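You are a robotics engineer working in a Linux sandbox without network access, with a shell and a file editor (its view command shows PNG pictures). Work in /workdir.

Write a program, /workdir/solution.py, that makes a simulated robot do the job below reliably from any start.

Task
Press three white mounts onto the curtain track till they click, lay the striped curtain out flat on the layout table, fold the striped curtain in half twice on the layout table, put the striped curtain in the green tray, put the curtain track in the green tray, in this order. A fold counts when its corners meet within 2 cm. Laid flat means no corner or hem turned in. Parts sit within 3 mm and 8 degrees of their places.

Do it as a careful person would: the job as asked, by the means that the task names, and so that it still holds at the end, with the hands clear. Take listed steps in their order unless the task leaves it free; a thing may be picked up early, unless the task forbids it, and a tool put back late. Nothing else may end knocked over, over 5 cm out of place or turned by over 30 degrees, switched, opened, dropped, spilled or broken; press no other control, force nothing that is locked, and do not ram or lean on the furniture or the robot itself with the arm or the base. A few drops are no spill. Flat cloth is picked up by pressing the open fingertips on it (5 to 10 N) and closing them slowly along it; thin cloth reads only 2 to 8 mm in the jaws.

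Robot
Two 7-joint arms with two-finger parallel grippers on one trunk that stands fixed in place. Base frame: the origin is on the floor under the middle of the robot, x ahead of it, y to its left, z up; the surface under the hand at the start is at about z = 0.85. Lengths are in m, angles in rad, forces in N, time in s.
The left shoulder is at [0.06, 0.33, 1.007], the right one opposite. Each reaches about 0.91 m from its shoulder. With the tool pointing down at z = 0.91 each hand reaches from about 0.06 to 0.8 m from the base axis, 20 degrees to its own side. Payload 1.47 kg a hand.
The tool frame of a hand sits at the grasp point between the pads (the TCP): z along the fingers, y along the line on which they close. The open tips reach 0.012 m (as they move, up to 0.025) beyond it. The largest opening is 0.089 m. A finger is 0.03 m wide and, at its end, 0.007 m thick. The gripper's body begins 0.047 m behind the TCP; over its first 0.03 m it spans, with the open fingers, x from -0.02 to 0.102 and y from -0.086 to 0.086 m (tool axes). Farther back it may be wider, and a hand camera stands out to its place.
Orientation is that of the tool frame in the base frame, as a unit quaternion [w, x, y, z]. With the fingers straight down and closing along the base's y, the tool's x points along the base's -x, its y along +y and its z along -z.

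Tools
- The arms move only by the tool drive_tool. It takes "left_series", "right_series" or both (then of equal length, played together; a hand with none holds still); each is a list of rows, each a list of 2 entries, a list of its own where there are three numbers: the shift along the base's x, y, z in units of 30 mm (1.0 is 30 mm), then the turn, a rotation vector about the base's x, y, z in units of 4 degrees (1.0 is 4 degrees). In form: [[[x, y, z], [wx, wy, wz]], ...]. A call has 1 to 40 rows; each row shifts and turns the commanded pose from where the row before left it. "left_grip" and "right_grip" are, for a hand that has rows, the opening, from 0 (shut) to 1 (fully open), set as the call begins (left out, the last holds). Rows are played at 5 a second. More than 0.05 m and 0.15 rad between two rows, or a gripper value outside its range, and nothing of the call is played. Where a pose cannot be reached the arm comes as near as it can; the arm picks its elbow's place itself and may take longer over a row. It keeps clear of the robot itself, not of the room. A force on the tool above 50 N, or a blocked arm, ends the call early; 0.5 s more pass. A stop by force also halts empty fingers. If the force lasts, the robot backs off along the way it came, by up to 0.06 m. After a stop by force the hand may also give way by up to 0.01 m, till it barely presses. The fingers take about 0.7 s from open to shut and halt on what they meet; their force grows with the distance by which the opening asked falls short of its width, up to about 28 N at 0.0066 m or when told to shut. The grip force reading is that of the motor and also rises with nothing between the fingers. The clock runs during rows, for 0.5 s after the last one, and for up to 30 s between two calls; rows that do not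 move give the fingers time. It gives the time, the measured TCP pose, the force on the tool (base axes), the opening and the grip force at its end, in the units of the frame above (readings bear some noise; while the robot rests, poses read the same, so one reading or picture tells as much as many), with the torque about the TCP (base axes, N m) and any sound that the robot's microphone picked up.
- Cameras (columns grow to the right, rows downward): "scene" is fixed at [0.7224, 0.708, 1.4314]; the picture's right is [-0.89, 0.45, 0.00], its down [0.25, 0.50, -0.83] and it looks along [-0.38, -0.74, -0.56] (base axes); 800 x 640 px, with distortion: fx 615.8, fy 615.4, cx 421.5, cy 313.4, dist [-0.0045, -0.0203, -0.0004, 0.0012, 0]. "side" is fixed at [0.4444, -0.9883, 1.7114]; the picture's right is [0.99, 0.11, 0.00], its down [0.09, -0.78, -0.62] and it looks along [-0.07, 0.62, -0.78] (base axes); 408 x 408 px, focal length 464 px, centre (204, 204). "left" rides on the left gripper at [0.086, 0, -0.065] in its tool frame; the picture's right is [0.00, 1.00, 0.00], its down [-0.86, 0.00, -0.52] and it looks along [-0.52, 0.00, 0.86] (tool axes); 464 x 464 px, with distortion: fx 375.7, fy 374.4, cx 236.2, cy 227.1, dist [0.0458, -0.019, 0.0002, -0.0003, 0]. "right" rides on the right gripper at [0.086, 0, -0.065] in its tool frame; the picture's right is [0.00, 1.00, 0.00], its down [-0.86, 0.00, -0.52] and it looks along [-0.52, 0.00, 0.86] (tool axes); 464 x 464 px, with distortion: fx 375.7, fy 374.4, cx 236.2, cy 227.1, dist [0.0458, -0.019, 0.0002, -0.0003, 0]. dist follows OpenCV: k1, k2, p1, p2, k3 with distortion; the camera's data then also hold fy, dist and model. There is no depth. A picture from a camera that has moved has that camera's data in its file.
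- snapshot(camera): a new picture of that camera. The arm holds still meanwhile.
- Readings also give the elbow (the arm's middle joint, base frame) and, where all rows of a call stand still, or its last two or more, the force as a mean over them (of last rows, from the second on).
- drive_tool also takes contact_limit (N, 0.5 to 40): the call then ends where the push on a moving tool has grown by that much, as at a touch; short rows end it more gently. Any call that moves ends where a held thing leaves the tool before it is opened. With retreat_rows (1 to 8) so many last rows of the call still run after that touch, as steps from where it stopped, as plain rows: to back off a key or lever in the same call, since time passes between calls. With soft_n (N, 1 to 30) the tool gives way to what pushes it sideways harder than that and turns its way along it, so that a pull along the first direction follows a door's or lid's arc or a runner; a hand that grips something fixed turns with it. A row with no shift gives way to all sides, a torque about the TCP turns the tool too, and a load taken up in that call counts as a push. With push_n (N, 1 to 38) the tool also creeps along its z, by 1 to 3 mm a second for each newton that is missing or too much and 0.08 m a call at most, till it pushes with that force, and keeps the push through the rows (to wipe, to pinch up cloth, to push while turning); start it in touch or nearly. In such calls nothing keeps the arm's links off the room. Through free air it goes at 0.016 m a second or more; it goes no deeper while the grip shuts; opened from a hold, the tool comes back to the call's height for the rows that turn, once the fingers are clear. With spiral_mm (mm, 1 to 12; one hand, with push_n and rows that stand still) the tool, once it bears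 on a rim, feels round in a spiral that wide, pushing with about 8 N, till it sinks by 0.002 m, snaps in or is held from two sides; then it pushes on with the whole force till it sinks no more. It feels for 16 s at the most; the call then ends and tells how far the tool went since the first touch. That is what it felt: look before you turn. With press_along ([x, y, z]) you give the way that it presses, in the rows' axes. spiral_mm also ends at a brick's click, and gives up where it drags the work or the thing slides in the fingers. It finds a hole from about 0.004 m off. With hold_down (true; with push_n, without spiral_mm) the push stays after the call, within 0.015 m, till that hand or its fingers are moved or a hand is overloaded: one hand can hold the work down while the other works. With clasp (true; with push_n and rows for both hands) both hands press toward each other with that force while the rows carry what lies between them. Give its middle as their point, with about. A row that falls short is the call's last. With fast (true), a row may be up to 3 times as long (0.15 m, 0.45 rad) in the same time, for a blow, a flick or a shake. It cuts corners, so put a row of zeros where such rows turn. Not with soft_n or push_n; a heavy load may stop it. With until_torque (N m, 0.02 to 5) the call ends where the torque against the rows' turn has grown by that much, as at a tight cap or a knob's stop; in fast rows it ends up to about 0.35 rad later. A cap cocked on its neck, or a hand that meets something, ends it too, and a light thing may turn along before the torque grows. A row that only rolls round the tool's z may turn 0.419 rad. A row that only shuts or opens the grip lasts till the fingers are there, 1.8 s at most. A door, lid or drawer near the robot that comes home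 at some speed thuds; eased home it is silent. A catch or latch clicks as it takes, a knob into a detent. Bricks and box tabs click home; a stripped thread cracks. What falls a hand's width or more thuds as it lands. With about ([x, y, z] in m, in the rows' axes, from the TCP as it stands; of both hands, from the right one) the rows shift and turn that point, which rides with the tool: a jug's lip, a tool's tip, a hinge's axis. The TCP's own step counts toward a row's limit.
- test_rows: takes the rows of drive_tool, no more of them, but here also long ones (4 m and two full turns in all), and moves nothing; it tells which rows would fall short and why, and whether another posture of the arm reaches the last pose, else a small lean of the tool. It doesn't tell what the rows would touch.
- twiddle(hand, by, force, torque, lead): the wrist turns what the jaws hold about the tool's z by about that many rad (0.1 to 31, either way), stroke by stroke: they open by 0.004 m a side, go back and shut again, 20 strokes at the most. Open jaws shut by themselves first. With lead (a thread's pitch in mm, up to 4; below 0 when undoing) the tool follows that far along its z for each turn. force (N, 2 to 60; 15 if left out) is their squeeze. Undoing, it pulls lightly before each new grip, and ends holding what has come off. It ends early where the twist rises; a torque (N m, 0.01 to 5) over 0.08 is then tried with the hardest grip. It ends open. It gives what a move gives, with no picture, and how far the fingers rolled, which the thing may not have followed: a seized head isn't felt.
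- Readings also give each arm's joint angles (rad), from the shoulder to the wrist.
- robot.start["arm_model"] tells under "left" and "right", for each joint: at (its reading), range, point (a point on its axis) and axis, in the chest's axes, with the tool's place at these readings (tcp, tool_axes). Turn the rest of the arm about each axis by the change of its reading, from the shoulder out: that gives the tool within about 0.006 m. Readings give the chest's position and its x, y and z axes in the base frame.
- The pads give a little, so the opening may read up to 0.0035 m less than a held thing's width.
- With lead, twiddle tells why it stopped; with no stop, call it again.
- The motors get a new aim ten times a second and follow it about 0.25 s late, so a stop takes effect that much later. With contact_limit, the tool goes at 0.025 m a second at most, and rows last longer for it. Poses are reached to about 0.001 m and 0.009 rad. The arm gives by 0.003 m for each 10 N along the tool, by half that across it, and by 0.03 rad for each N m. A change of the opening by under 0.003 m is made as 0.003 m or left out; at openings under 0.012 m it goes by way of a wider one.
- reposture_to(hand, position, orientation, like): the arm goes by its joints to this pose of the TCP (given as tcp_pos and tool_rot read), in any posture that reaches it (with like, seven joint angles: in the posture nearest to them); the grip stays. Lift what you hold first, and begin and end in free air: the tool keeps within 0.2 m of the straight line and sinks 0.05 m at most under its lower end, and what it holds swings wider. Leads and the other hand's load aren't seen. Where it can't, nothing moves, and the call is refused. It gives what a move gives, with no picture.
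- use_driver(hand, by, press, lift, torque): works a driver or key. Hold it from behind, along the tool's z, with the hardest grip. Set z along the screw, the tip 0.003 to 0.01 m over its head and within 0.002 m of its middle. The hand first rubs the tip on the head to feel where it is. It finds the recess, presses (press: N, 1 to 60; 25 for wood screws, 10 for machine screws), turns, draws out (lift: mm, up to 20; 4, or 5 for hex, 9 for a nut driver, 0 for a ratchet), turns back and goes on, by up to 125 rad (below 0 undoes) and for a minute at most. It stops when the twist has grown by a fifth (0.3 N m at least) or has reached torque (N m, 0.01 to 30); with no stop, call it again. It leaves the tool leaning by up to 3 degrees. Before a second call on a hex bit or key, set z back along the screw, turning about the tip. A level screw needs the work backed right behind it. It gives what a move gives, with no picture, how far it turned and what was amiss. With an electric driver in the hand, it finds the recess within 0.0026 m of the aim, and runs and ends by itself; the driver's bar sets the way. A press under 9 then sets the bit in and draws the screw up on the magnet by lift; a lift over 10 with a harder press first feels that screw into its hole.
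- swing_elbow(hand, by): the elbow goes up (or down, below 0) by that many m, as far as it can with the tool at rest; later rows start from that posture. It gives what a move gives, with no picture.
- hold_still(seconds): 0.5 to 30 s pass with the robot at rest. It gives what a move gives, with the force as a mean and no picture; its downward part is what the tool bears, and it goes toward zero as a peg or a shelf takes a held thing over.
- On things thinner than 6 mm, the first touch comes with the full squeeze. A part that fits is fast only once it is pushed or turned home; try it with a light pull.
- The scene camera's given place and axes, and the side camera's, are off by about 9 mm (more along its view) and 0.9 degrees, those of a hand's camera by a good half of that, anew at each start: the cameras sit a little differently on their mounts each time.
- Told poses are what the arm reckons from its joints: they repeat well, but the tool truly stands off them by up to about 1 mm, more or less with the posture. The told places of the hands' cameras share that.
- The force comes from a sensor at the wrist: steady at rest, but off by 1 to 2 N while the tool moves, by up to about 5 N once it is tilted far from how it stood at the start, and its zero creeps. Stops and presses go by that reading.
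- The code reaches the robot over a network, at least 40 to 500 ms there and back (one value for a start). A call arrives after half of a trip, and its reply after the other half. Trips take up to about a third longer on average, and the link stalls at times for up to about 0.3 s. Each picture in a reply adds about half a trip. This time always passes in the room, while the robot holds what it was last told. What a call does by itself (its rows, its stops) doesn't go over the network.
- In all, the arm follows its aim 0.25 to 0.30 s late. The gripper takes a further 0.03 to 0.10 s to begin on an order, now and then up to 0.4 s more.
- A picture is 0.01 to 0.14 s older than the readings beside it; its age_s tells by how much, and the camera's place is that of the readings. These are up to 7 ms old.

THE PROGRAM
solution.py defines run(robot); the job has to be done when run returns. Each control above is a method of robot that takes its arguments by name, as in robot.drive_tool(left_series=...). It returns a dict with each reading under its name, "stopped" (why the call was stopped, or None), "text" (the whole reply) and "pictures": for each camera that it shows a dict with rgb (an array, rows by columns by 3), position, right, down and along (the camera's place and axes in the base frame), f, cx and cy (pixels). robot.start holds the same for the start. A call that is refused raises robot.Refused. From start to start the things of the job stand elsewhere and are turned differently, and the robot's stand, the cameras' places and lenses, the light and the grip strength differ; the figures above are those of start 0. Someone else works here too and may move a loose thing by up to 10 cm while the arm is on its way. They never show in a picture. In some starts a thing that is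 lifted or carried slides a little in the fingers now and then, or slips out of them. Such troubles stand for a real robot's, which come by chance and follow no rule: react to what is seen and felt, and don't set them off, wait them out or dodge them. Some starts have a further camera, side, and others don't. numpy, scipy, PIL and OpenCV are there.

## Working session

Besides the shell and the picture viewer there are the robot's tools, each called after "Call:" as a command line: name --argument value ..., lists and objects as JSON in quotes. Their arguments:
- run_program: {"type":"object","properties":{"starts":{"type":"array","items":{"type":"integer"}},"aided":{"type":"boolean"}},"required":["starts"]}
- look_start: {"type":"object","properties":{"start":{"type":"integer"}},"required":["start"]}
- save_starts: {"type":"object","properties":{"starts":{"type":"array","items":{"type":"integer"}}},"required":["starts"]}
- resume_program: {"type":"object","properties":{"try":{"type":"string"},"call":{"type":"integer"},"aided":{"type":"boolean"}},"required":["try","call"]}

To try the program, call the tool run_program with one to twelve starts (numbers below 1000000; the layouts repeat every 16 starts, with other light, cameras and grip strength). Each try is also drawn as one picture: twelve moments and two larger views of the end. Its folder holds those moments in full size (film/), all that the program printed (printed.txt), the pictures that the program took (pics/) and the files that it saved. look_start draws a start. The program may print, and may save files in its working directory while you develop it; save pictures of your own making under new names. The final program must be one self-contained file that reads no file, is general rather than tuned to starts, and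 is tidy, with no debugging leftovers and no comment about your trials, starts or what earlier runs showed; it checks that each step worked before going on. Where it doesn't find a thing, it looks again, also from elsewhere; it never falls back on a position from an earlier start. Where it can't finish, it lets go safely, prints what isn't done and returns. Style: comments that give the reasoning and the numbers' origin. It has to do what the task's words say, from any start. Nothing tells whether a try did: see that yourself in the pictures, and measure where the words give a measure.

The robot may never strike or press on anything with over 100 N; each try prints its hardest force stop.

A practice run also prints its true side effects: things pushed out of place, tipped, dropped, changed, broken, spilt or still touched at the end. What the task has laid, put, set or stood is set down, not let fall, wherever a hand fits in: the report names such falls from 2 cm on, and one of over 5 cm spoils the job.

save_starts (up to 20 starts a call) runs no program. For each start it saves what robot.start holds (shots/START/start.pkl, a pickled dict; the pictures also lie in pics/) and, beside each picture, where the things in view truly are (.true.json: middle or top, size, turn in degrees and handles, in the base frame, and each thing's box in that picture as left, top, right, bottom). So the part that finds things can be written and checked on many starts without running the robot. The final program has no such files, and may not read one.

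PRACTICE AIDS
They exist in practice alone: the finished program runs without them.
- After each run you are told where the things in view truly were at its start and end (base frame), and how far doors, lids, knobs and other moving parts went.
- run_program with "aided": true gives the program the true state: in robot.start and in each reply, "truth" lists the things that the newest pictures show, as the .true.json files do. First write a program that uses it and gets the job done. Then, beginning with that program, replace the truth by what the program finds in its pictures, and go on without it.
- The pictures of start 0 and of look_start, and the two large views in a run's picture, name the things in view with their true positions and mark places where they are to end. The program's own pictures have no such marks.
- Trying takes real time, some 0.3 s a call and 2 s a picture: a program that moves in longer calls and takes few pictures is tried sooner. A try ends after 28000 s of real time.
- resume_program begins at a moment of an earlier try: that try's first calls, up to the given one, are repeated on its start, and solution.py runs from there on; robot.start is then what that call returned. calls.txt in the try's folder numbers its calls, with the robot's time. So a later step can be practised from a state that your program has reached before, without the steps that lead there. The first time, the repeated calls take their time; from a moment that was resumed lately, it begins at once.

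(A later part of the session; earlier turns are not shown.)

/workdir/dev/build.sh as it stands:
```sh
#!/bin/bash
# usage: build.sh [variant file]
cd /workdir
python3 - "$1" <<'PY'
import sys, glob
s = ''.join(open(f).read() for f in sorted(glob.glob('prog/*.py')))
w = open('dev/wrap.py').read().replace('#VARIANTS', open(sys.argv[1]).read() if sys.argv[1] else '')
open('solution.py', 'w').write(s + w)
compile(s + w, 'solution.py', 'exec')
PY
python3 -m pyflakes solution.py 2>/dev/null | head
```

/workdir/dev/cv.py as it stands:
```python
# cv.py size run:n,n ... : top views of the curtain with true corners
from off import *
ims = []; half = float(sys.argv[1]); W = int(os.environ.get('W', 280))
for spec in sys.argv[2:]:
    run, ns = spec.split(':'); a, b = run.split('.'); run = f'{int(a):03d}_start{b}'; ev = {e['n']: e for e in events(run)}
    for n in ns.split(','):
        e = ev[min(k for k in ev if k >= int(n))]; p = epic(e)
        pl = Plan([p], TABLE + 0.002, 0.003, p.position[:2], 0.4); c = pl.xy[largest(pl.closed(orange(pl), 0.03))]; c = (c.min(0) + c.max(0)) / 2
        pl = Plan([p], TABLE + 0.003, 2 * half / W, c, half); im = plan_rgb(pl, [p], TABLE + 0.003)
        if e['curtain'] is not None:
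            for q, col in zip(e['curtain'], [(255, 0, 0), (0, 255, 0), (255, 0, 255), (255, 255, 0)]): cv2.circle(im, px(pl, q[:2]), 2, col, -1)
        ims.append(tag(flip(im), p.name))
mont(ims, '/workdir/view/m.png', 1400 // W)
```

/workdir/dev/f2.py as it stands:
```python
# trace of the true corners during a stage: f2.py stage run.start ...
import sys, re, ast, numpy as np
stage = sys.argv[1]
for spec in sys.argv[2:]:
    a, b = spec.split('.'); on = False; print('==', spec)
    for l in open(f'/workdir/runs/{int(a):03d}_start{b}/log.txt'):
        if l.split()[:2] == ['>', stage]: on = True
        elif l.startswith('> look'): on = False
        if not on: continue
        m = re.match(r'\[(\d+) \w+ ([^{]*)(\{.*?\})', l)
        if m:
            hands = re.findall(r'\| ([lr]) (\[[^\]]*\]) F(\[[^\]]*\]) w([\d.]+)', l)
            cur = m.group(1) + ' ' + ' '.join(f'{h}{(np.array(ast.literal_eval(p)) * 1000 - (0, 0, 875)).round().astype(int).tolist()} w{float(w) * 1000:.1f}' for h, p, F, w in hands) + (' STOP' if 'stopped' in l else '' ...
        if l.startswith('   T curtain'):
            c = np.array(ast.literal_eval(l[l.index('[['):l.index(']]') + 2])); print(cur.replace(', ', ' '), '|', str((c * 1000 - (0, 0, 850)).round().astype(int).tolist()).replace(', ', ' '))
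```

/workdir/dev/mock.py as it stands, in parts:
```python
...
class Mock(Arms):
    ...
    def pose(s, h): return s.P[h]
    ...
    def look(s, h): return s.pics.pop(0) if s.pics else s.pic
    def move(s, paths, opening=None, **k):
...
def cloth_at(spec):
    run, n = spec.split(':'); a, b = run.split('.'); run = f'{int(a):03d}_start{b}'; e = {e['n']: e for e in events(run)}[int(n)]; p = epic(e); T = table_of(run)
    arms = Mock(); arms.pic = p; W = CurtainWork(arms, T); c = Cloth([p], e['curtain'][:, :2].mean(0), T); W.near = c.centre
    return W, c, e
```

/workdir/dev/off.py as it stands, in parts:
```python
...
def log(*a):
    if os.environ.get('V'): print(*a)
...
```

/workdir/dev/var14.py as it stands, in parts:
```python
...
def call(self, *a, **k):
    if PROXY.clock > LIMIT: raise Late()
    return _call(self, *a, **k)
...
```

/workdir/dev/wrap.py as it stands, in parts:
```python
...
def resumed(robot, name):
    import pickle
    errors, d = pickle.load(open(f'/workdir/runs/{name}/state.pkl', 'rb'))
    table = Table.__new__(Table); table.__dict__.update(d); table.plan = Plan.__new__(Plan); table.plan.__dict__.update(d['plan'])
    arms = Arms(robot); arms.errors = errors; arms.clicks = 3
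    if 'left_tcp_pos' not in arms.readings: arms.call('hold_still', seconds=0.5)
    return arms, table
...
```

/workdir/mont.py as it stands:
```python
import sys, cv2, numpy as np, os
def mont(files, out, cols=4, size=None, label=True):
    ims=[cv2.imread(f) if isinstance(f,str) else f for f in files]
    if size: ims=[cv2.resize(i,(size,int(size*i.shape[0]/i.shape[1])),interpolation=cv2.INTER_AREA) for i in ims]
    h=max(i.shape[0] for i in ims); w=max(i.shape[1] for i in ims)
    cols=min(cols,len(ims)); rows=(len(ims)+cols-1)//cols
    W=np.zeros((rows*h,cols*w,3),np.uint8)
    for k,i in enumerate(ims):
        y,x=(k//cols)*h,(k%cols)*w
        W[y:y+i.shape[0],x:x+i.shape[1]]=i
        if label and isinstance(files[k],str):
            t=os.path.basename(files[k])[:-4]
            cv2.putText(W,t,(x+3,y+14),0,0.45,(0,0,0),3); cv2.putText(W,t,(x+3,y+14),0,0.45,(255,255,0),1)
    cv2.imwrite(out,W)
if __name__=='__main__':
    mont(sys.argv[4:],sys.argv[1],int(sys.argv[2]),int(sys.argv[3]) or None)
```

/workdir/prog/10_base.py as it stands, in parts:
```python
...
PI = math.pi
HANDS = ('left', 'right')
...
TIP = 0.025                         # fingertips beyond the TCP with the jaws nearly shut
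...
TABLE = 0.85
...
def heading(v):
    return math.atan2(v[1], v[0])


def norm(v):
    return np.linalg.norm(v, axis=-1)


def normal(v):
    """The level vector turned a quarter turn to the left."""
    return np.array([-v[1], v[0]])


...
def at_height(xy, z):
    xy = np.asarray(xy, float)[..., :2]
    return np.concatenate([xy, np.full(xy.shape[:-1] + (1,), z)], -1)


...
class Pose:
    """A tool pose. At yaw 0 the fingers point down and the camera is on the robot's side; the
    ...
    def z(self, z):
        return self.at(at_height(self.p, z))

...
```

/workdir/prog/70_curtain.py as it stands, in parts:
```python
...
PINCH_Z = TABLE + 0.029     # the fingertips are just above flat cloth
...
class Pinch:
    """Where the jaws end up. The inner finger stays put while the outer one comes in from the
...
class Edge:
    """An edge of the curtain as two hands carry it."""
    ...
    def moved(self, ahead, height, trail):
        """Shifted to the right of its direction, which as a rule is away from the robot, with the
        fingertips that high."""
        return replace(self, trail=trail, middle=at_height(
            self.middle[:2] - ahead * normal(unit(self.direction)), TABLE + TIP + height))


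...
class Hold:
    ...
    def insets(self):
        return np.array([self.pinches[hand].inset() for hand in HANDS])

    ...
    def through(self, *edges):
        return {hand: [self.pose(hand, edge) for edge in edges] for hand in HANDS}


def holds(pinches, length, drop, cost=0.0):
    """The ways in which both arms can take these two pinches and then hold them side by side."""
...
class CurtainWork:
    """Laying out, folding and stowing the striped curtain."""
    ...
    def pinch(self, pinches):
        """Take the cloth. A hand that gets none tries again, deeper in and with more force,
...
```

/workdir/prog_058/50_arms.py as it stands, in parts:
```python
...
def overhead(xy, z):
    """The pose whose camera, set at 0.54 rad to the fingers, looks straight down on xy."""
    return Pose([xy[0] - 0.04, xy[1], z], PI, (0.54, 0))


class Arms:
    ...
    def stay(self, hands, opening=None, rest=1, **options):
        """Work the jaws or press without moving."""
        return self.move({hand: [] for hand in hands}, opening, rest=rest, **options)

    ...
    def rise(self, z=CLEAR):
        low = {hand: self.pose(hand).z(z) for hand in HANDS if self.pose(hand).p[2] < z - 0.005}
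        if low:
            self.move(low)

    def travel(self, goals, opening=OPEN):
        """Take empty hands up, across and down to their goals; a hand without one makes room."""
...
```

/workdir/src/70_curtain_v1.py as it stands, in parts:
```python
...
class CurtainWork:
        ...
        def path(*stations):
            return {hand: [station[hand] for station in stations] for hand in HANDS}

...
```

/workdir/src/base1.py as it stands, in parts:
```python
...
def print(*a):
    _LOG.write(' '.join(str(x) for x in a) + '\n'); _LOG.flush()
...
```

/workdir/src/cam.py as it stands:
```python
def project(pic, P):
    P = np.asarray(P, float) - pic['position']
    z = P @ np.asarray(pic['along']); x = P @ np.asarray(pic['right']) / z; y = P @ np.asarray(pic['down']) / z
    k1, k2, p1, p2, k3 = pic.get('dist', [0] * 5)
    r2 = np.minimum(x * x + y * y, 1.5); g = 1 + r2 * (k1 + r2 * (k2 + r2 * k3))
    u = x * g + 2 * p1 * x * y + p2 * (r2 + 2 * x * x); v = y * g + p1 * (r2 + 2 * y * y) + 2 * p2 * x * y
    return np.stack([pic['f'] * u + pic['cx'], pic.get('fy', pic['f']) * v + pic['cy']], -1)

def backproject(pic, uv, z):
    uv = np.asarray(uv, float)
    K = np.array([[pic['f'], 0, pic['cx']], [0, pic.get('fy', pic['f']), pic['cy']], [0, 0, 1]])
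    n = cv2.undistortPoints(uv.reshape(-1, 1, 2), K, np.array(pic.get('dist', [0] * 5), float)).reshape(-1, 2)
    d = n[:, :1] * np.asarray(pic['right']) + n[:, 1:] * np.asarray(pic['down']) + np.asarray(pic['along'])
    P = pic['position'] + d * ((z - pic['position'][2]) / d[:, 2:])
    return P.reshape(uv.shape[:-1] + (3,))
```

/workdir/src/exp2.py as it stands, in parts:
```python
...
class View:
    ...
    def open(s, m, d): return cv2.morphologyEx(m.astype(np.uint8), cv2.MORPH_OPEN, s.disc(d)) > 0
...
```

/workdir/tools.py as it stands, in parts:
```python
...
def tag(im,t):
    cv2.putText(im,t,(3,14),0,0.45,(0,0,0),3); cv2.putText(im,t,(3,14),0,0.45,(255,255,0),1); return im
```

```bash
cd /workdir/dev; python3 f2.py fold 60.17 60.24 60.14 60.13 60.18 60.22 | awk '/==/{n=0; print} /w6[56]\./{n=1} n>0 && n<12 {print; n++}' | cut -c1-160; W=345 python3 cv.py 0.2 60.7:207 60.20:204 60.17:188 60.24:183 60.14:190 60.26:195 60.13:181 60.18:196 60.22:218
```

```text
== 60.17
190 l[461 164 71] w66.0 r[287 158 70] w66.0 | [[273 182 3] [280 168 2] [273 -135 19] [282 -152 1]]
191 l[463 164 4] w66.0 r[287 158 4] w66.0 | [[273 181 3] [280 170 2] [273 -135 19] [282 -152 1]]
192 l[463 164 -2] w66.0 r[287 158 -2] w66.0 | [[273 181 3] [280 172 2] [273 -135 19] [282 -152 1]]
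193 l[463 156 -1] w50.2 r[287 150 0] w47.2 | [[274 172 3] [282 172 3] [274 -132 19] [283 -149 1]]
194 l[463 148 1] w33.3 r[288 142 1] w33.7 | [[274 156 2] [283 157 2] [274 -132 19] [283 -149 1]]
195 l[462 139 1] w16.8 r[288 134 2] w16.5 | [[275 148 0] [282 140 2] [274 -132 19] [283 -149 1]]
196 l[463 130 1] w2.6 r[287 124 2] w9.9 | [[272 141 1] [281 128 2] [274 -132 19] [283 -149 1]]
197 l[463 131 5] w2.6 r[286 122 5] w9.6 | [[272 139 4] [281 126 5] [274 -132 19] [283 -150 1]]
198 l[164 126 313] w2.6 r[164 -45 313] w9.6 | [[172 114 169] [160 -52 314] [184 -51 30] [159 48 -17]]
199 l[164 126 242] w2.6 r[163 -46 242] w9.6 | [[164 120 95] [160 -54 243] [180 -47 -41] [146 87 -89]]
200 l[354 126 73] w2.6 r[355 -46 74] w9.6 | [[389 147 6] [351 -52 75] [255 -53 1] [216 64 4]]
201  | [[389 147 6] [351 -52 75] [255 -53 1] [216 64 4]]
202  | [[389 147 6] [351 -52 75] [255 -53 1] [216 64 4]]
== 60.24
185 l[452 159 68] w65.9 r[289 142 68] w65.9 | [[266 173 1] [275 162 6] [276 -150 13] [273 -163 1]]
186 l[454 162 66] w65.9 r[292 139 65] w65.9 STOP | [[266 173 1] [275 162 6] [276 -150 13] [273 -163 1]]
187 l[453 162 70] w65.9 r[290 140 69] w65.9 | [[266 173 1] [275 162 6] [276 -150 13] [273 -163 1]]
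192  | [[266 173 1] [275 162 6] [276 -150 13] [273 -163 1]]
193 l[453 153 70] w65.9 r[279 150 70] w65.9 | [[266 173 1] [275 162 6] [276 -150 13] [273 -163 1]]
194 l[454 152 4] w65.9 r[279 149 3] w65.9 | [[266 173 1] [275 162 6] [276 -150 13] [273 -163 1]]
195 l[454 152 -1] w65.9 r[279 149 -2] w65.9 | [[266 173 1] [275 162 6] [276 -150 13] [273 -163 1]]
196 l[454 144 0] w49.2 r[278 141 -1] w49.2 | [[266 172 0] [274 163 7] [273 -146 13] [271 -159 1]]
197 l[455 136 2] w31.8 r[280 134 1] w30.0 | [[268 162 0] [275 147 5] [273 -145 13] [271 -159 1]]
198 l[454 128 2] w11.8 r[280 124 2] w13.3 | [[265 144 0] [275 130 3] [273 -145 13] [270 -159 1]]
199 l[454 120 2] w2.2 r[279 117 2] w9.2 | [[267 137 0] [274 120 4] [273 -145 13] [271 -159 1]]
200 l[453 121 6] w2.2 r[278 114 5] w9.2 | [[268 136 2] [274 117 7] [273 -145 14] [271 -159 1]]
201 l[160 126 310] w2.2 r[159 -45 310] w2.2 | [[147 131 152] [159 -53 311] [188 -51 28] [148 121 -34]]
202 l[160 126 241] w2.2 r[160 -46 240] w2.2 | [[145 131 82] [160 -54 242] [194 -50 -41] [178 127 -97]]
203 l[349 126 74] w2.2 r[349 -46 74] w2.2 | [[368 122 3] [349 -54 75] [261 -67 1] [200 115 3]]
204  | [[368 122 3] [350 -54 75] [261 -67 1] [200 115 3]]
205  | [[368 122 3] [350 -54 75] [261 -67 1] [200 115 3]]
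== 60.14
192 l[507 169 69] w65.6 r[333 164 70] w66.0 | [[319 186 1] [326 177 5] [327 -138 13] [326 -149 1]]
193 l[507 170 4] w66.0 r[331 164 4] w66.0 | [[319 186 1] [325 177 5] [327 -137 13] [326 -148 1]]
194 l[507 169 -1] w66.0 r[330 164 -3] w66.0 | [[319 185 1] [325 177 8] [327 -137 13] [326 -148 1]]
195 l[507 162 -1] w49.9 r[332 157 0] w49.3 | [[320 182 0] [328 180 9] [325 -131 13] [324 -143 1]]
196 l[508 151 0] w32.8 r[332 150 2] w31.9 | [[320 166 0] [324 164 7] [325 -131 13] [324 -143 1]]
197 l[508 146 1] w15.2 r[331 140 2] w15.2 | [[318 149 0] [324 146 2] [324 -131 13] [324 -142 1]]
198 l[508 138 1] w3.3 r[331 131 2] w2.9 | [[318 131 0] [325 131 3] [324 -131 13] [324 -142 1]]
199 l[507 137 5] w2.4 r[330 129 5] w2.9 | [[317 128 3] [324 129 5] [324 -131 13] [324 -143 1]]
200 l[209 126 313] w2.4 r[210 -47 313] w2.9 | [[206 -56 307] [210 -54 314] [234 -67 27] [219 -60 17]]
201 l[211 126 242] w2.4 r[210 -45 242] w2.9 | [[205 -54 236] [209 -52 243] [217 -67 -44] [194 -58 -54]]
202 l[399 126 73] w2.4 r[400 -46 73] w2.9 | [[396 -55 67] [399 -54 74] [313 -72 1] [305 -61 6]]
203  | [[396 -55 67] [399 -54 74] [313 -72 1] [305 -61 6]]
204  | [[396 -55 67] [400 -54 74] [313 -72 1] [305 -61 6]]
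== 60.13
183 l[273 -119 70] w66.0 r[454 -125 70] w65.6 | [[269 194 1] [279 185 2] [261 -137 6] [260 -138 1]]
184 l[273 -119 4] w66.0 r[454 -124 4] w65.6 | [[269 194 1] [279 185 2] [261 -137 6] [260 -138 1]]
185 l[273 -119 -2] w66.0 r[453 -124 -2] w65.6 | [[269 194 1] [279 185 2] [261 -137 6] [260 -138 1]]
186 l[274 -111 0] w47.3 r[454 -115 -1] w50.0 | [[268 193 1] [277 183 2] [263 -134 11] [261 -136 1]]
187 l[274 -104 0] w32.5 r[454 -107 1] w31.3 | [[267 192 1] [276 183 2] [265 -118 14] [261 -128 0]]
188 l[274 -95 1] w14.5 r[454 -100 1] w16.0 | [[267 192 1] [275 182 2] [266 -101 15] [262 -111 0]]
189 l[274 -86 1] w3.6 r[453 -92 1] w5.6 | [[267 192 1] [275 182 2] [266 -87 16] [261 -101 1]]
190 l[274 -84 5] w3.2 r[452 -92 6] w2.7 | [[267 192 1] [275 183 2] [266 -84 20] [261 -97 1]]
191 l[162 129 309] w3.6 r[162 -49 308] w2.7 | [[155 145 16] [173 160 35] [161 139 324] [155 142 296]]
192 l[162 129 239] w3.6 r[162 -50 239] w2.7 | [[142 144 -53] [164 157 -35] [161 139 254] [155 141 226]]
193 l[352 129 73] w3.2 r[351 -49 73] w2.7 | [[255 154 1] [277 179 1] [351 138 87] [346 141 59]]
194  | [[255 154 1] [277 179 1] [351 138 87] [346 141 59]]
195  | [[255 154 1] [277 179 1] [352 138 87] [346 141 60]]
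== 60.18
198 l[262 -126 70] w65.9 r[439 -130 70] w65.9 | [[251 185 3] [255 177 2] [252 -141 10] [249 -149 1]]
199 l[261 -125 4] w65.9 r[438 -130 4] w65.9 | [[251 184 3] [256 177 2] [252 -141 10] [249 -149 1]]
200 l[261 -126 -1] w65.9 r[439 -130 -2] w65.9 | [[251 184 3] [256 177 2] [252 -141 11] [249 -149 1]]
201 l[262 -117 0] w47.4 r[439 -122 0] w48.8 | [[250 181 3] [255 174 2] [249 -138 4] [250 -141 1]]
202 l[263 -108 2] w31.4 r[440 -111 1] w29.6 | [[250 181 3] [255 174 2] [251 -121 1] [252 -124 0]]
203 l[262 -102 2] w14.8 r[439 -104 2] w15.9 | [[250 181 3] [254 173 2] [251 -109 2] [255 -113 0]]
204 l[263 -92 2] w3.0 r[438 -98 1] w2.2 | [[250 181 3] [254 173 2] [251 -93 2] [257 -99 0]]
205 l[262 -90 6] w3.0 r[437 -97 5] w2.2 | [[250 181 2] [254 173 2] [250 -91 7] [255 -100 1]]
206 l[142 128 306] w3.0 r[143 -47 306] w2.2 | [[145 148 14] [147 154 33] [142 140 307] [133 135 300]]
207 l[142 127 236] w3.0 r[142 -48 236] w2.2 | [[107 150 -54] [157 148 1] [141 140 237] [132 135 230]]
208 l[330 128 72] w3.0 r[330 -48 72] w2.2 | [[238 154 1] [328 98 1] [329 141 73] [321 136 65]]
209  | [[238 154 1] [328 98 1] [330 141 73] [321 136 65]]
210  | [[238 154 1] [328 98 1] [330 141 73] [321 136 65]]
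== 60.22
220 l[275 -137 70] w65.9 r[451 -133 71] w65.9 | [[255 178 1] [262 164 4] [274 -139 6] [264 -159 1]]
221 l[276 -138 4] w65.9 r[451 -135 4] w65.9 | [[255 178 1] [262 164 4] [274 -139 6] [264 -159 1]]
222 l[276 -138 -2] w65.9 r[451 -135 -2] w65.9 | [[255 178 1] [262 164 4] [274 -139 6] [264 -159 1]]
223 l[275 -129 0] w47.1 r[451 -125 0] w49.2 | [[255 175 1] [261 161 4] [275 -135 13] [265 -154 0]]
224 l[276 -122 0] w33.6 r[451 -117 1] w33.3 | [[255 175 1] [261 161 4] [279 -127 23] [267 -138 1]]
225 l[276 -114 1] w16.0 r[451 -108 1] w16.0 | [[254 173 2] [259 160 4] [283 -117 25] [272 -120 3]]
226 l[274 -106 2] w6.1 r[450 -101 2] w2.9 | [[254 173 2] [259 159 4] [280 -108 26] [269 -108 9]]
227 l[274 -103 5] w2.5 r[448 -101 5] w2.5 | [[254 173 2] [259 159 4] [278 -102 29] [269 -103 12]]
228 l[141 126 312] w2.5 r[142 -45 312] w2.5 | [[148 149 16] [164 157 39] [142 120 336] [141 132 320]]
229 l[143 126 241] w2.5 r[142 -46 241] w2.5 | [[88 124 -49] [165 149 2] [143 120 265] [142 132 249]]
230 l[331 126 72] w2.5 r[332 -46 73] w2.5 | [[217 136 1] [259 161 1] [331 121 96] [331 133 80]]
231  | [[217 136 1] [259 161 1] [332 121 96] [331 133 80]]
232  | [[217 136 1] [259 161 1] [332 121 96] [331 133 80]]
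```

View /workdir/view/m.png

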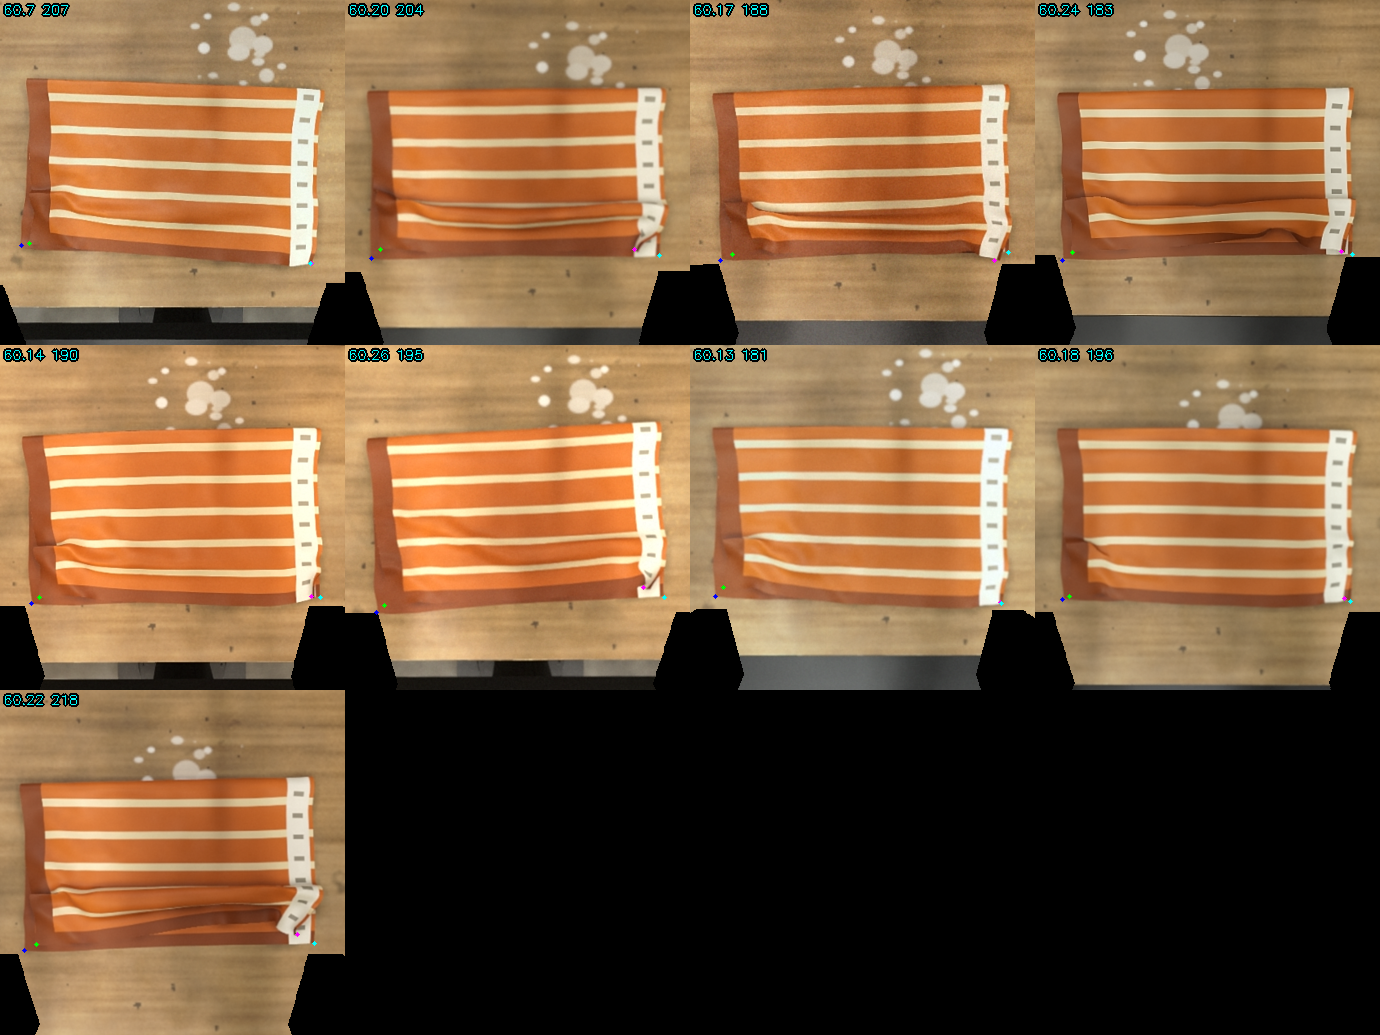

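```bash
cd /workdir/dev; cat mk_state.py; python3 mk_state.py 060_start7; grep -n "^\[18[0-4] " ../runs/060_start7/log.txt | cut -c1-150; sed -n 180,186p ../runs/060_start7/calls.txt | cut -c1-150
cat > var15.py <<'E'
# middle-lift folds, from a flat curtain
def close(self, cloth, z):
    self.arms.travel({'left': overhead((cloth.centre[0] - 0.03, cloth.centre[1]), z)}); self.arms.look('left')
def gaps(name):
    t = [t for t in PROXY.truth or [] if t['name'] == 'striped curtain']
    if t:
        c = np.array(t[0]['own_corners']); g = [int(1000 * norm(c[i] - c[j])) for i in range(4) for j in range(i) if norm(c[i] - c[j]) < 0.12]
        print(f'{name} {g} top {t[0]["top_z"]} open {t[0]["lies_open"]}', end='; '); log('GAPS', name, g); return g
def middle(end, other, aside, opening):
    along = (other - end) / norm(other - end)
    return Pinch(Pose(at_height(end + aside * along, PINCH_Z), heading(along)), np.zeros(2), opening, along, normal(along), end)
def middle_holds(cloth, folds, opening):
    box = cloth.quadrangle()[0]
    k = int(norm(box[1] - box[0]) < norm(box[2] - box[1]))
    a, b = (box[k] + box[k + 1]) / 2, (box[k + 2] + box[(k + 3) % 4]) / 2
    length, drop = norm(b - a), norm(box[k + 1] - box[k]) / 2 - 0.025
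    aside = min((length - 0.175) / 2, 0.018)
    return list(holds([middle(a, b, aside, opening), middle(b, a, aside, opening)], length, drop))
def fold(self, hold, y):
    arms, free = self.arms, hold.free()
    if not self.pinch(hold.pinches): return
    brink = Edge(np.array([self.table.edge, y, 0]), PI / 2, hold.length - hold.insets()[:, 0].sum() - 0.003, 0)
    arms.move({h: arms.pose(h).z(TABLE + TIP + free * 0.5) for h in HANDS}, step=0.03)
    arms.move({h: arms.pose(h).z(TABLE + TIP + free + 0.03) for h in HANDS}, step=0.03)
    arms.call('snapshot', camera='scene')
    arms.move(hold.through(brink.moved(-0.04, free + 0.03, 0)), step=0.03, rest=2)
    arms.move(hold.through(brink.moved(-0.04, free - 0.04, 0)), step=0.03)
    arms.move(hold.through(brink.moved(0.05 + 0.55 * free, 0.45 * free, 0)), step=0.03)
    arms.move(hold.through(brink.moved(0.08 + free, 0.012, 0)), step=0.03)
    arms.call('snapshot', camera='scene')
    arms.stay(HANDS, 0.03)
    arms.move(hold.through(brink.moved(0.14 + free, 0.012, 0)), step=0.015)
    arms.rise()
    self.near = np.array([self.table.edge + 0.18, y])
CurtainWork.fold = fold
def run(robot):
    arms, table = resumed(robot, '060_start7'); W = CurtainWork(arms, table); W.near = np.array([0.5, 0])
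    cloth = W.look()
    for folds, y in enumerate((0, 0.04)):
        ways = middle_holds(cloth, folds, 0.05); print([(round(h.cost, 2), h.turns) for h in ways])
        W.fold(min(ways, key=lambda h: h.cost), y)
        cloth = W.look(); close(W, cloth, 1.15 - 0.08 * folds); gaps(f'F{folds + 1}')
E
./build.sh dev/var15.py
cat > t33.py <<'E'
from mock import *
import off
exec(open('var15.py').read().split('def run')[0])
W, c, e = cloth_at('60.7:183'); W.arms.call = lambda *a, **k: None
ways = middle_holds(c, 0, 0.05); print([(h.cost, h.turns, h.insets().round(3).tolist()) for h in ways]); W.fold(ways[0], 0)
class C:
    def quadrangle(s): return np.array([[0.3, -0.163], [0.505, -0.163], [0.505, 0.163], [0.3, 0.163]]), 0
ways = middle_holds(C(), 1, 0.05); print([(h.cost, h.turns, h.insets().round(3).tolist()) for h in ways]); W.fold(min(ways, key=lambda h: h.cost), 0.04)
E
python3 t33.py
```

```text
# save cal + table of a dev run for resumed experiments
from off import *
for run in sys.argv[1:]:
    E = events(run); svs = [e for e in E if any(l.startswith('< scene') for l in e['after'])]
    lf = [e for e in svs if any('lay_flat' in l for l in e['after'])]; sv = (lf or svs)[0]
    i = E.index(sv); table = Table([epic(E[i-1]), epic(sv)])
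    d = dict(table.__dict__); d['plan'] = table.plan.__dict__
    pickle.dump((cal(run), d), open(f'/workdir/runs/{run}/state.pkl', 'wb'))
755:[180 snaps  {'camera': 'left'} t=265 real 1]  
758:[181 drive l2 r2 {'fast': True, 'left_grip': 1.0, 'right_grip': 1.0} t=266 real 2]  
762:[182 snaps  {'camera': 'left'} t=266 real 1]  
769:[183 drive l7 r7 {'fast': True, 'left_grip': 0.45, 'right_grip': 0.45} t=269 real 3]  
773:[184 drive l2 r2 {} t=270 real 1]   | l [0.3387, 0.1265, 0.9449] F[-0.4, -0.1, 0.2] w0.04 gf0.1 | r [0.3083, -0.1652, 0.9457] F[-0.8, 0.5, 0.4] w0
180 264.7 s snapshot
181 266.2 s drive_tool
182 266.4 s snapshot
183 268.8 s drive_tool
184 269.9 s drive_tool
185 271.1 s drive_tool
186 272.2 s drive_toolTraceback (most recent call last):
  File "/workdir/dev/t33.py", line 4, in <module>
    W, c, e = cloth_at('60.7:183'); W.arms.call = lambda *a, **k: None
              ~~~~~~~~^^^^^^^^^^^^
  File "/workdir/dev/mock.py", line 19, in cloth_at
    run, n = spec.split(':'); a, b = run.split('.'); run = f'{int(a):03d}_start{b}'; e = {e['n']: e for e in events(run)}[int(n)]; p = epic(e); T = table_of(run)
                                                                                         ~~~~~~~~~~~~~~~~~~~~~~~~~~~~~~~~^^^^^^^^
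KeyError: 183
```

```bash
cd /workdir/dev; sed -i 's/60.7:183/60.7:182/' t33.py; python3 t33.py
```

```text
[(0.004757162515832825, {'left': 0, 'right': -2}, [[0.018, -0.0], [0.018, -0.0]])]
 l [513, 135, 965] yaw 4.69 room 1.19 0.185 r [506, -158, 965] yaw -4.74 room 1.18 0.198 0.05
 l [513, 135, 945] yaw 4.69 room 1.19 0.193 r [506, -158, 945] yaw -4.74 room 1.18 0.207 
 l [513, 135, 879] yaw 4.69 room 1.19 0.216 r [506, -158, 879] yaw -4.74 room 1.18 0.230 
 l [513, 135, 879] yaw 4.69 room 1.19 0.216 r [506, -158, 879] yaw -4.74 room 1.18 0.230 0.038
 l [513, 135, 879] yaw 4.69 room 1.19 0.216 r [506, -158, 879] yaw -4.74 room 1.18 0.230 0.025
 l [513, 135, 879] yaw 4.69 room 1.19 0.216 r [506, -158, 879] yaw -4.74 room 1.18 0.230 0.013
 l [513, 135, 879] yaw 4.69 room 1.19 0.216 r [506, -158, 879] yaw -4.74 room 1.18 0.230 0.0
 l [513, 135, 887] yaw 4.69 room 1.19 0.213 r [506, -158, 887] yaw -4.74 room 1.18 0.228 
 l [513, 135, 966] yaw 4.69 room 1.19 0.184 r [506, -158, 966] yaw -4.74 room 1.18 0.198 
 l [513, 135, 1087] yaw 4.69 room 1.19 0.119 r [506, -158, 1087] yaw -4.74 room 1.18 0.131 
 l [212, 145, 1087] yaw 4.71 room 0.69 0.284 r [212, -145, 1087] yaw -4.71 room 0.69 0.284 
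 l [212, 145, 1017] yaw 4.71 room 0.69 0.345 r [212, -145, 1017] yaw -4.71 room 0.69 0.345 
 l [402, 145, 957] yaw 4.71 room 1.08 0.279 r [402, -145, 957] yaw -4.71 room 1.08 0.279 
 l [514, 145, 887] yaw 4.71 room 1.18 0.216 r [514, -145, 887] yaw -4.71 room 1.18 0.216 
 l [574, 145, 887] yaw 4.71 room 1.23 0.162 r [574, -145, 887] yaw -4.71 room 1.23 0.162 
 l [574, 145, 965] yaw 4.71 room 1.23 0.136 r [574, -145, 965] yaw -4.71 room 1.23 0.136 
[(0.3141592653589793, {'left': 0, 'right': -1}, [[0.015, -0.0], [0.015, 0.0]]), (0.3141592653589793, {'left': -1, 'right': -2}, [[0.015, 0.0], [0.015, -0.0]])]
 l [490, 0, 965] yaw 3.14 room 2.49 0.140 r [315, 0, 965] yaw -3.14 room 2.23 0.251 0.05
 l [490, 0, 945] yaw 3.14 room 2.49 0.148 r [315, 0, 945] yaw -3.14 room 2.23 0.261 
 l [490, 0, 879] yaw 3.14 room 2.49 0.168 r [315, 0, 879] yaw -3.14 room 2.23 0.288 
 l [490, 0, 879] yaw 3.14 room 2.49 0.168 r [315, 0, 879] yaw -3.14 room 2.23 0.288 0.038
 l [490, 0, 879] yaw 3.14 room 2.49 0.168 r [315, 0, 879] yaw -3.14 room 2.23 0.288 0.025
 l [490, 0, 879] yaw 3.14 room 2.49 0.168 r [315, 0, 879] yaw -3.14 room 2.23 0.288 0.013
 l [490, 0, 879] yaw 3.14 room 2.49 0.168 r [315, 0, 879] yaw -3.14 room 2.23 0.288 0.0
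 l [490, 0, 887] yaw 3.14 room 2.49 0.166 r [315, 0, 887] yaw -3.14 room 2.23 0.285 
 l [490, 0, 944] yaw 3.14 room 2.49 0.148 r [315, 0, 944] yaw -3.14 room 2.23 0.261 
 l [490, 0, 1043] yaw 3.14 room 2.49 0.104 r [315, 0, 1043] yaw -3.14 room 2.23 0.206 
 l [212, 126, 1043] yaw 4.71 room 0.64 0.314 r [212, -46, 1043] yaw -1.57 room 2.65 0.274 
 l [212, 126, 973] yaw 4.71 room 0.64 0.371 r [212, -46, 973] yaw -1.57 room 2.65 0.324 
 l [378, 126, 937] yaw 4.71 room 1.00 0.299 r [378, -46, 937] yaw -1.57 room 2.30 0.256 
 l [470, 126, 887] yaw 4.71 room 1.11 0.246 r [470, -46, 887] yaw -1.57 room 2.18 0.208 
 l [530, 126, 887] yaw 4.71 room 1.16 0.195 r [530, -46, 887] yaw -1.57 room 2.11 0.159 
 l [530, 126, 965] yaw 4.71 room 1.16 0.167 r [530, -46, 965] yaw -1.57 room 2.11 0.133 
```

Call:
resume_program --try "060_start7" --call 182 --aided true

```text
start 7: the program ran to its end; ended at 339 s after 50 calls; force stops 0; side effects: none; picture: runs/061_start7/film.png
truly, at the start (base frame, m): curtain track middle [0.58, 0.003, 0.86], turned -150.0 degrees; track mount middle [0.679, 0.287, 0.861], turned -23.0 degrees; track mount middle [0.641, 0.124, 0.861], turned 121.0 degrees; track mount middle [0.691, 0.358, 0.861], turned 53.0 degrees; striped curtain middle [0.47, 0.305, 0.865], its own corners [[0.448, 0.416, 0.851], [0.362, 0.309, 0.858], [0.579, 0.245, 0.851], [0.556, 0.399, 0.851]], 29% lying open; layout table top [0.54, -0.1, 0.85], turned -90.0 degrees; green tray top [0.485, -0.48, 0.854], turned -90.0 degrees; van curtain middle [0.48, 0.649, 0.851], its own corners [[0.317, 0.859, 0.851], [0.317, 0.455, 0.851], [0.635, 0.447, 0.851], [0.634, 0.849, 0.851]], 100% lying open
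truly, at the end (base frame, m): curtain track middle [0.74, -0.41, 0.86], turned 90.0 degrees; track mount middle [0.74, -0.41, 0.873], turned 157.0 degrees; track mount middle [0.74, -0.295, 0.873], turned -94.0 degrees; track mount middle [0.739, -0.525, 0.873], turned -126.0 degrees; striped curtain middle [0.417, 0.039, 0.853], its own corners [[0.331, -0.061, 0.859], [0.359, -0.066, 0.856], [0.333, -0.045, 0.851], [0.33, -0.05, 0.851]], 27% lying open; layout table top [0.54, -0.1, 0.85], turned -90.0 degrees; green tray top [0.485, -0.48, 0.854], turned -90.0 degrees; kit tray middle [0.485, -0.48, 0.867], turned -90.0 degrees
[(0.0, {'left': 0, 'right': -2})]
F1 [11, 19] top 0.864 open 0.5; [(0.31, {'left': 0, 'right': -1}), (0.32, {'left': -1, 'right': -2})]
F2 [28, 18, 33, 13, 33, 5] top 0.87 open 0.27;
```

```bash
cd /workdir/dev; python3 f2.py fold 61.7 | cut -c1-150; ls ../runs/061_start7/pics; cat lastpics.py
```

```text
== 61.7
3  | [[707 154 2] [312 152 5] [301 -175 4] [714 -173 1]]
4 l[512 135 70] w50.0 r[506 -158 70] w50.0 | [[707 154 2] [312 152 5] [301 -175 4] [714 -173 1]]
5 l[511 135 3] w50.0 r[506 -158 4] w50.0 | [[707 154 2] [312 152 5] [301 -175 4] [714 -173 1]]
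6 l[512 136 -1] w50.0 r[506 -158 0] w50.0 | [[707 154 2] [312 152 5] [301 -175 4] [714 -173 1]]
7 l[513 135 0] w35.2 r[506 -158 2] w36.0 | [[707 154 1] [320 152 5] [307 -177 3] [708 -175 2]]
8 l[512 135 1] w23.2 r[505 -158 2] w23.6 | [[701 154 1] [324 151 5] [312 -177 3] [701 -176 2]]
9 l[512 135 1] w11.6 r[505 -158 2] w12.0 | [[696 154 1] [330 152 5] [318 -177 4] [694 -176 2]]
10 l[513 136 1] w10.4 r[506 -158 2] w9.6 | [[696 154 1] [331 151 5] [320 -177 4] [694 -176 2]]
11 l[511 136 4] w10.4 r[505 -159 6] w9.6 | [[693 153 1] [332 150 5] [320 -178 4] [693 -176 2]]
12 l[510 137 91] w10.4 r[504 -159 90] w9.2 | [[648 149 1] [386 147 5] [372 -176 4] [649 -173 2]]
13 l[511 137 213] w10.4 r[504 -159 212] w9.2 | [[513 154 25] [502 144 32] [496 -180 32] [525 -168 24]]
14  | [[513 154 25] [505 144 32] [499 -181 32] [519 -170 24]]
15 l[214 146 211] w10.4 r[215 -146 212] w9.2 | [[235 164 24] [224 154 31] [229 -171 34] [253 -159 27]]
16 l[214 145 142] w10.4 r[214 -145 142] w9.2 | [[212 165 -45] [202 155 -38] [209 -171 -37] [229 -158 -45]]
17 l[403 146 83] w10.4 r[404 -145 82] w9.2 | [[266 164 10] [270 155 7] [268 -171 5] [260 -162 1]]
18 l[516 146 11] w10.4 r[516 -145 12] w9.2 | [[331 164 10] [335 155 7] [335 -174 4] [327 -164 1]]
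19  | [[331 164 10] [335 155 7] [335 -174 4] [327 -164 1]]
20 l[516 146 12] w30.4 r[516 -146 12] w30.4 | [[331 164 10] [335 155 7] [335 -173 4] [327 -164 1]]
21 l[576 145 12] w30.4 r[576 -145 12] w30.4 | [[331 164 10] [338 156 7] [343 -174 6] [327 -164 1]]
22  | [[331 164 10] [338 156 7] [343 -174 6] [327 -164 1]]
27  | [[331 164 10] [338 156 7] [343 -174 6] [327 -164 1]]
28 l[516 0 70] w50.0 r[342 -4 71] w50.0 | [[331 164 10] [338 156 7] [343 -174 6] [327 -164 1]]
29 l[517 -1 4] w50.0 r[342 -4 4] w50.0 | [[331 164 10] [338 156 7] [343 -174 7] [327 -164 1]]
30 l[517 0 -1] w50.0 r[343 -4 0] w50.0 | [[331 164 10] [338 156 7] [343 -174 7] [327 -164 1]]
31 l[518 -1 1] w36.0 r[343 -3 2] w36.4 | [[333 159 10] [339 150 7] [340 -165 7] [324 -155 1]]
32 l[518 -1 1] w24.0 r[343 -4 2] w24.4 | [[332 154 10] [338 144 7] [341 -161 7] [326 -150 1]]
33 l[517 0 1] w11.6 r[342 -4 3] w12.4 | [[329 148 10] [335 136 7] [342 -156 6] [327 -147 1]]
34 l[516 -1 1] w3.2 r[342 -4 2] w4.0 | [[329 146 10] [334 132 7] [342 -152 6] [330 -147 1]]
35 l[515 1 4] w3.2 r[340 -6 6] w2.8 | [[326 142 10] [330 127 7] [346 -156 6] [334 -151 1]]
36 l[516 1 71] w3.2 r[340 -6 70] w2.8 | [[320 105 10] [325 91 7] [352 -126 7] [339 -122 1]]
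37 l[515 2 170] w3.2 r[340 -6 170] w2.8 | [[325 0 18] [329 18 41] [343 -12 17] [336 -8 15]]
38  | [[326 0 19] [329 6 40] [343 -15 17] [336 -9 16]]
39 l[214 126 171] w3.2 r[214 -46 171] w2.8 | [[202 -62 19] [192 -60 42] [217 -44 18] [211 -50 16]]
40 l[214 126 101] w3.2 r[214 -46 100] w2.8 | [[204 -62 -51] [193 -60 -28] [218 -44 -52] [212 -50 -55]]
41 l[382 126 63] w3.2 r[382 -45 64] w2.8 | [[265 -64 9] [285 -64 7] [267 -48 1] [263 -53 1]]
42 l[474 126 12] w3.2 r[473 -46 12] w2.8 | [[330 -62 9] [349 -62 7] [332 -46 1] [328 -51 1]]
43  | [[330 -62 9] [349 -62 7] [332 -46 1] [328 -51 1]]
44 l[474 126 12] w30.4 r[473 -46 11] w29.6 | [[326 -61 9] [345 -61 7] [329 -45 1] [325 -49 1]]
45 l[534 126 12] w30.4 r[535 -46 12] w29.6 | [[331 -61 9] [359 -66 6] [333 -45 1] [330 -50 1]]
46  | [[331 -61 9] [359 -66 6] [333 -45 1] [330 -50 1]]
216_left.json
216_left.png
218_left.json
218_left.png
231_scene.json
231_scene.png
236_scene.json
236_scene.png
241_left.json
241_left.png
243_left.json
243_left.png
256_scene.json
256_scene.png
261_scene.json
261_scene.png
266_left.json
266_left.png
268_left.json
268_left.png
# lastpics.py run... : the last hand picture of each run, cropped
import cv2, glob, sys
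sys.path.insert(0,'/workdir')
from mont import mont
from tools import tag
ims=[]
for r in sys.argv[1:]:
    f=[f for f in sorted(glob.glob(f'/workdir/runs/{r}*/pics/*.png')) if 'left' in f or 'right' in f][-1]
    ims.append(tag(cv2.imread(f)[:380],r))
mont(ims,'/workdir/view/m.png',3)
```

```bash
cd /workdir/dev; cat > rp.py <<'E'
# rp.py run names... : montage of a resumed run's pictures; scene pictures cropped round the curtain
import cv2, glob, sys, os, numpy as np
sys.path.insert(0, '/workdir')
from mont import mont
from tools import tag
ims = []
for r in sys.argv[1].split(','):
    fs = [f for f in sorted(glob.glob(f'/workdir/runs/{int(r):03d}_start*/pics/*.png'))]
    pick = [int(a) for a in sys.argv[2:]] or range(len(fs))
    for i in pick:
        f = fs[i]; im = cv2.imread(f)
        if 'scene' in f: im = im[90:490, 220:620]
        else: im = im[:464, :464]
        ims.append(tag(cv2.resize(im, (345, 345)), r + ' ' + os.path.basename(f)[:-4]))
mont(ims, '/workdir/view/m.png', 4)
E
python3 rp.py 61 1 2 3 5 6 7 8 9
```

```text
(no output)
```

View /workdir/view/m.png

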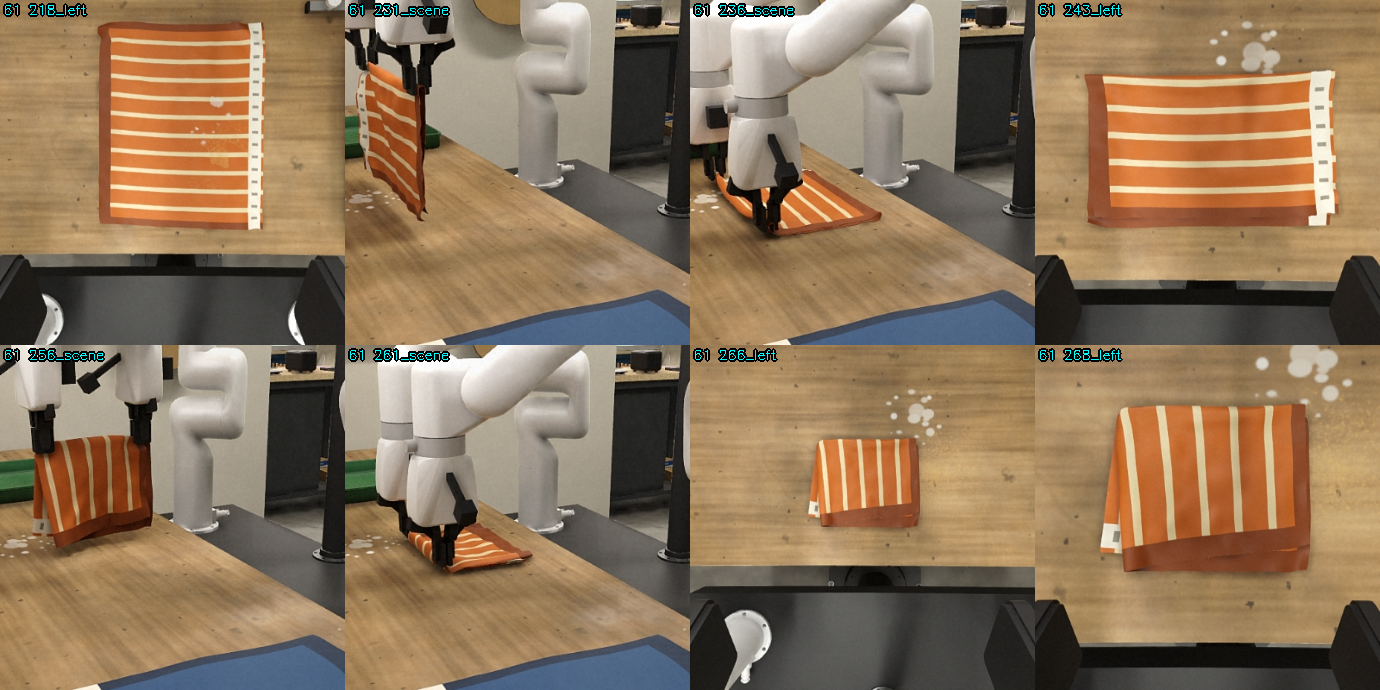

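```bash
cd /workdir/dev; python3 - <<'E'
import cv2, sys
sys.path.insert(0,'/workdir')
from mont import mont
d='/workdir/runs/061_start7/pics/'
a=cv2.imread(d+'243_left.png')[80:330,50:420]; b=cv2.imread(d+'268_left.png')[60:330,70:400]
c=cv2.imread(d+'231_scene.png')[130:370,220:350]; e=cv2.imread(d+'256_scene.png')[160:350,230:420]
r=lambda i,h: cv2.resize(i,(int(i.shape[1]*h/i.shape[0]),h),interpolation=cv2.INTER_CUBIC)
import numpy as np
t=np.hstack([r(a,520),r(c,520)]); u=np.hstack([r(b,470),r(e,470)]); w=max(t.shape[1],u.shape[1])
pad=lambda i: np.pad(i,((0,0),(0,w-i.shape[1]),(0,0)))
cv2.imwrite('/workdir/view/m.png',np.vstack([pad(t),pad(u)]))
E
```

```text
(no output)
```

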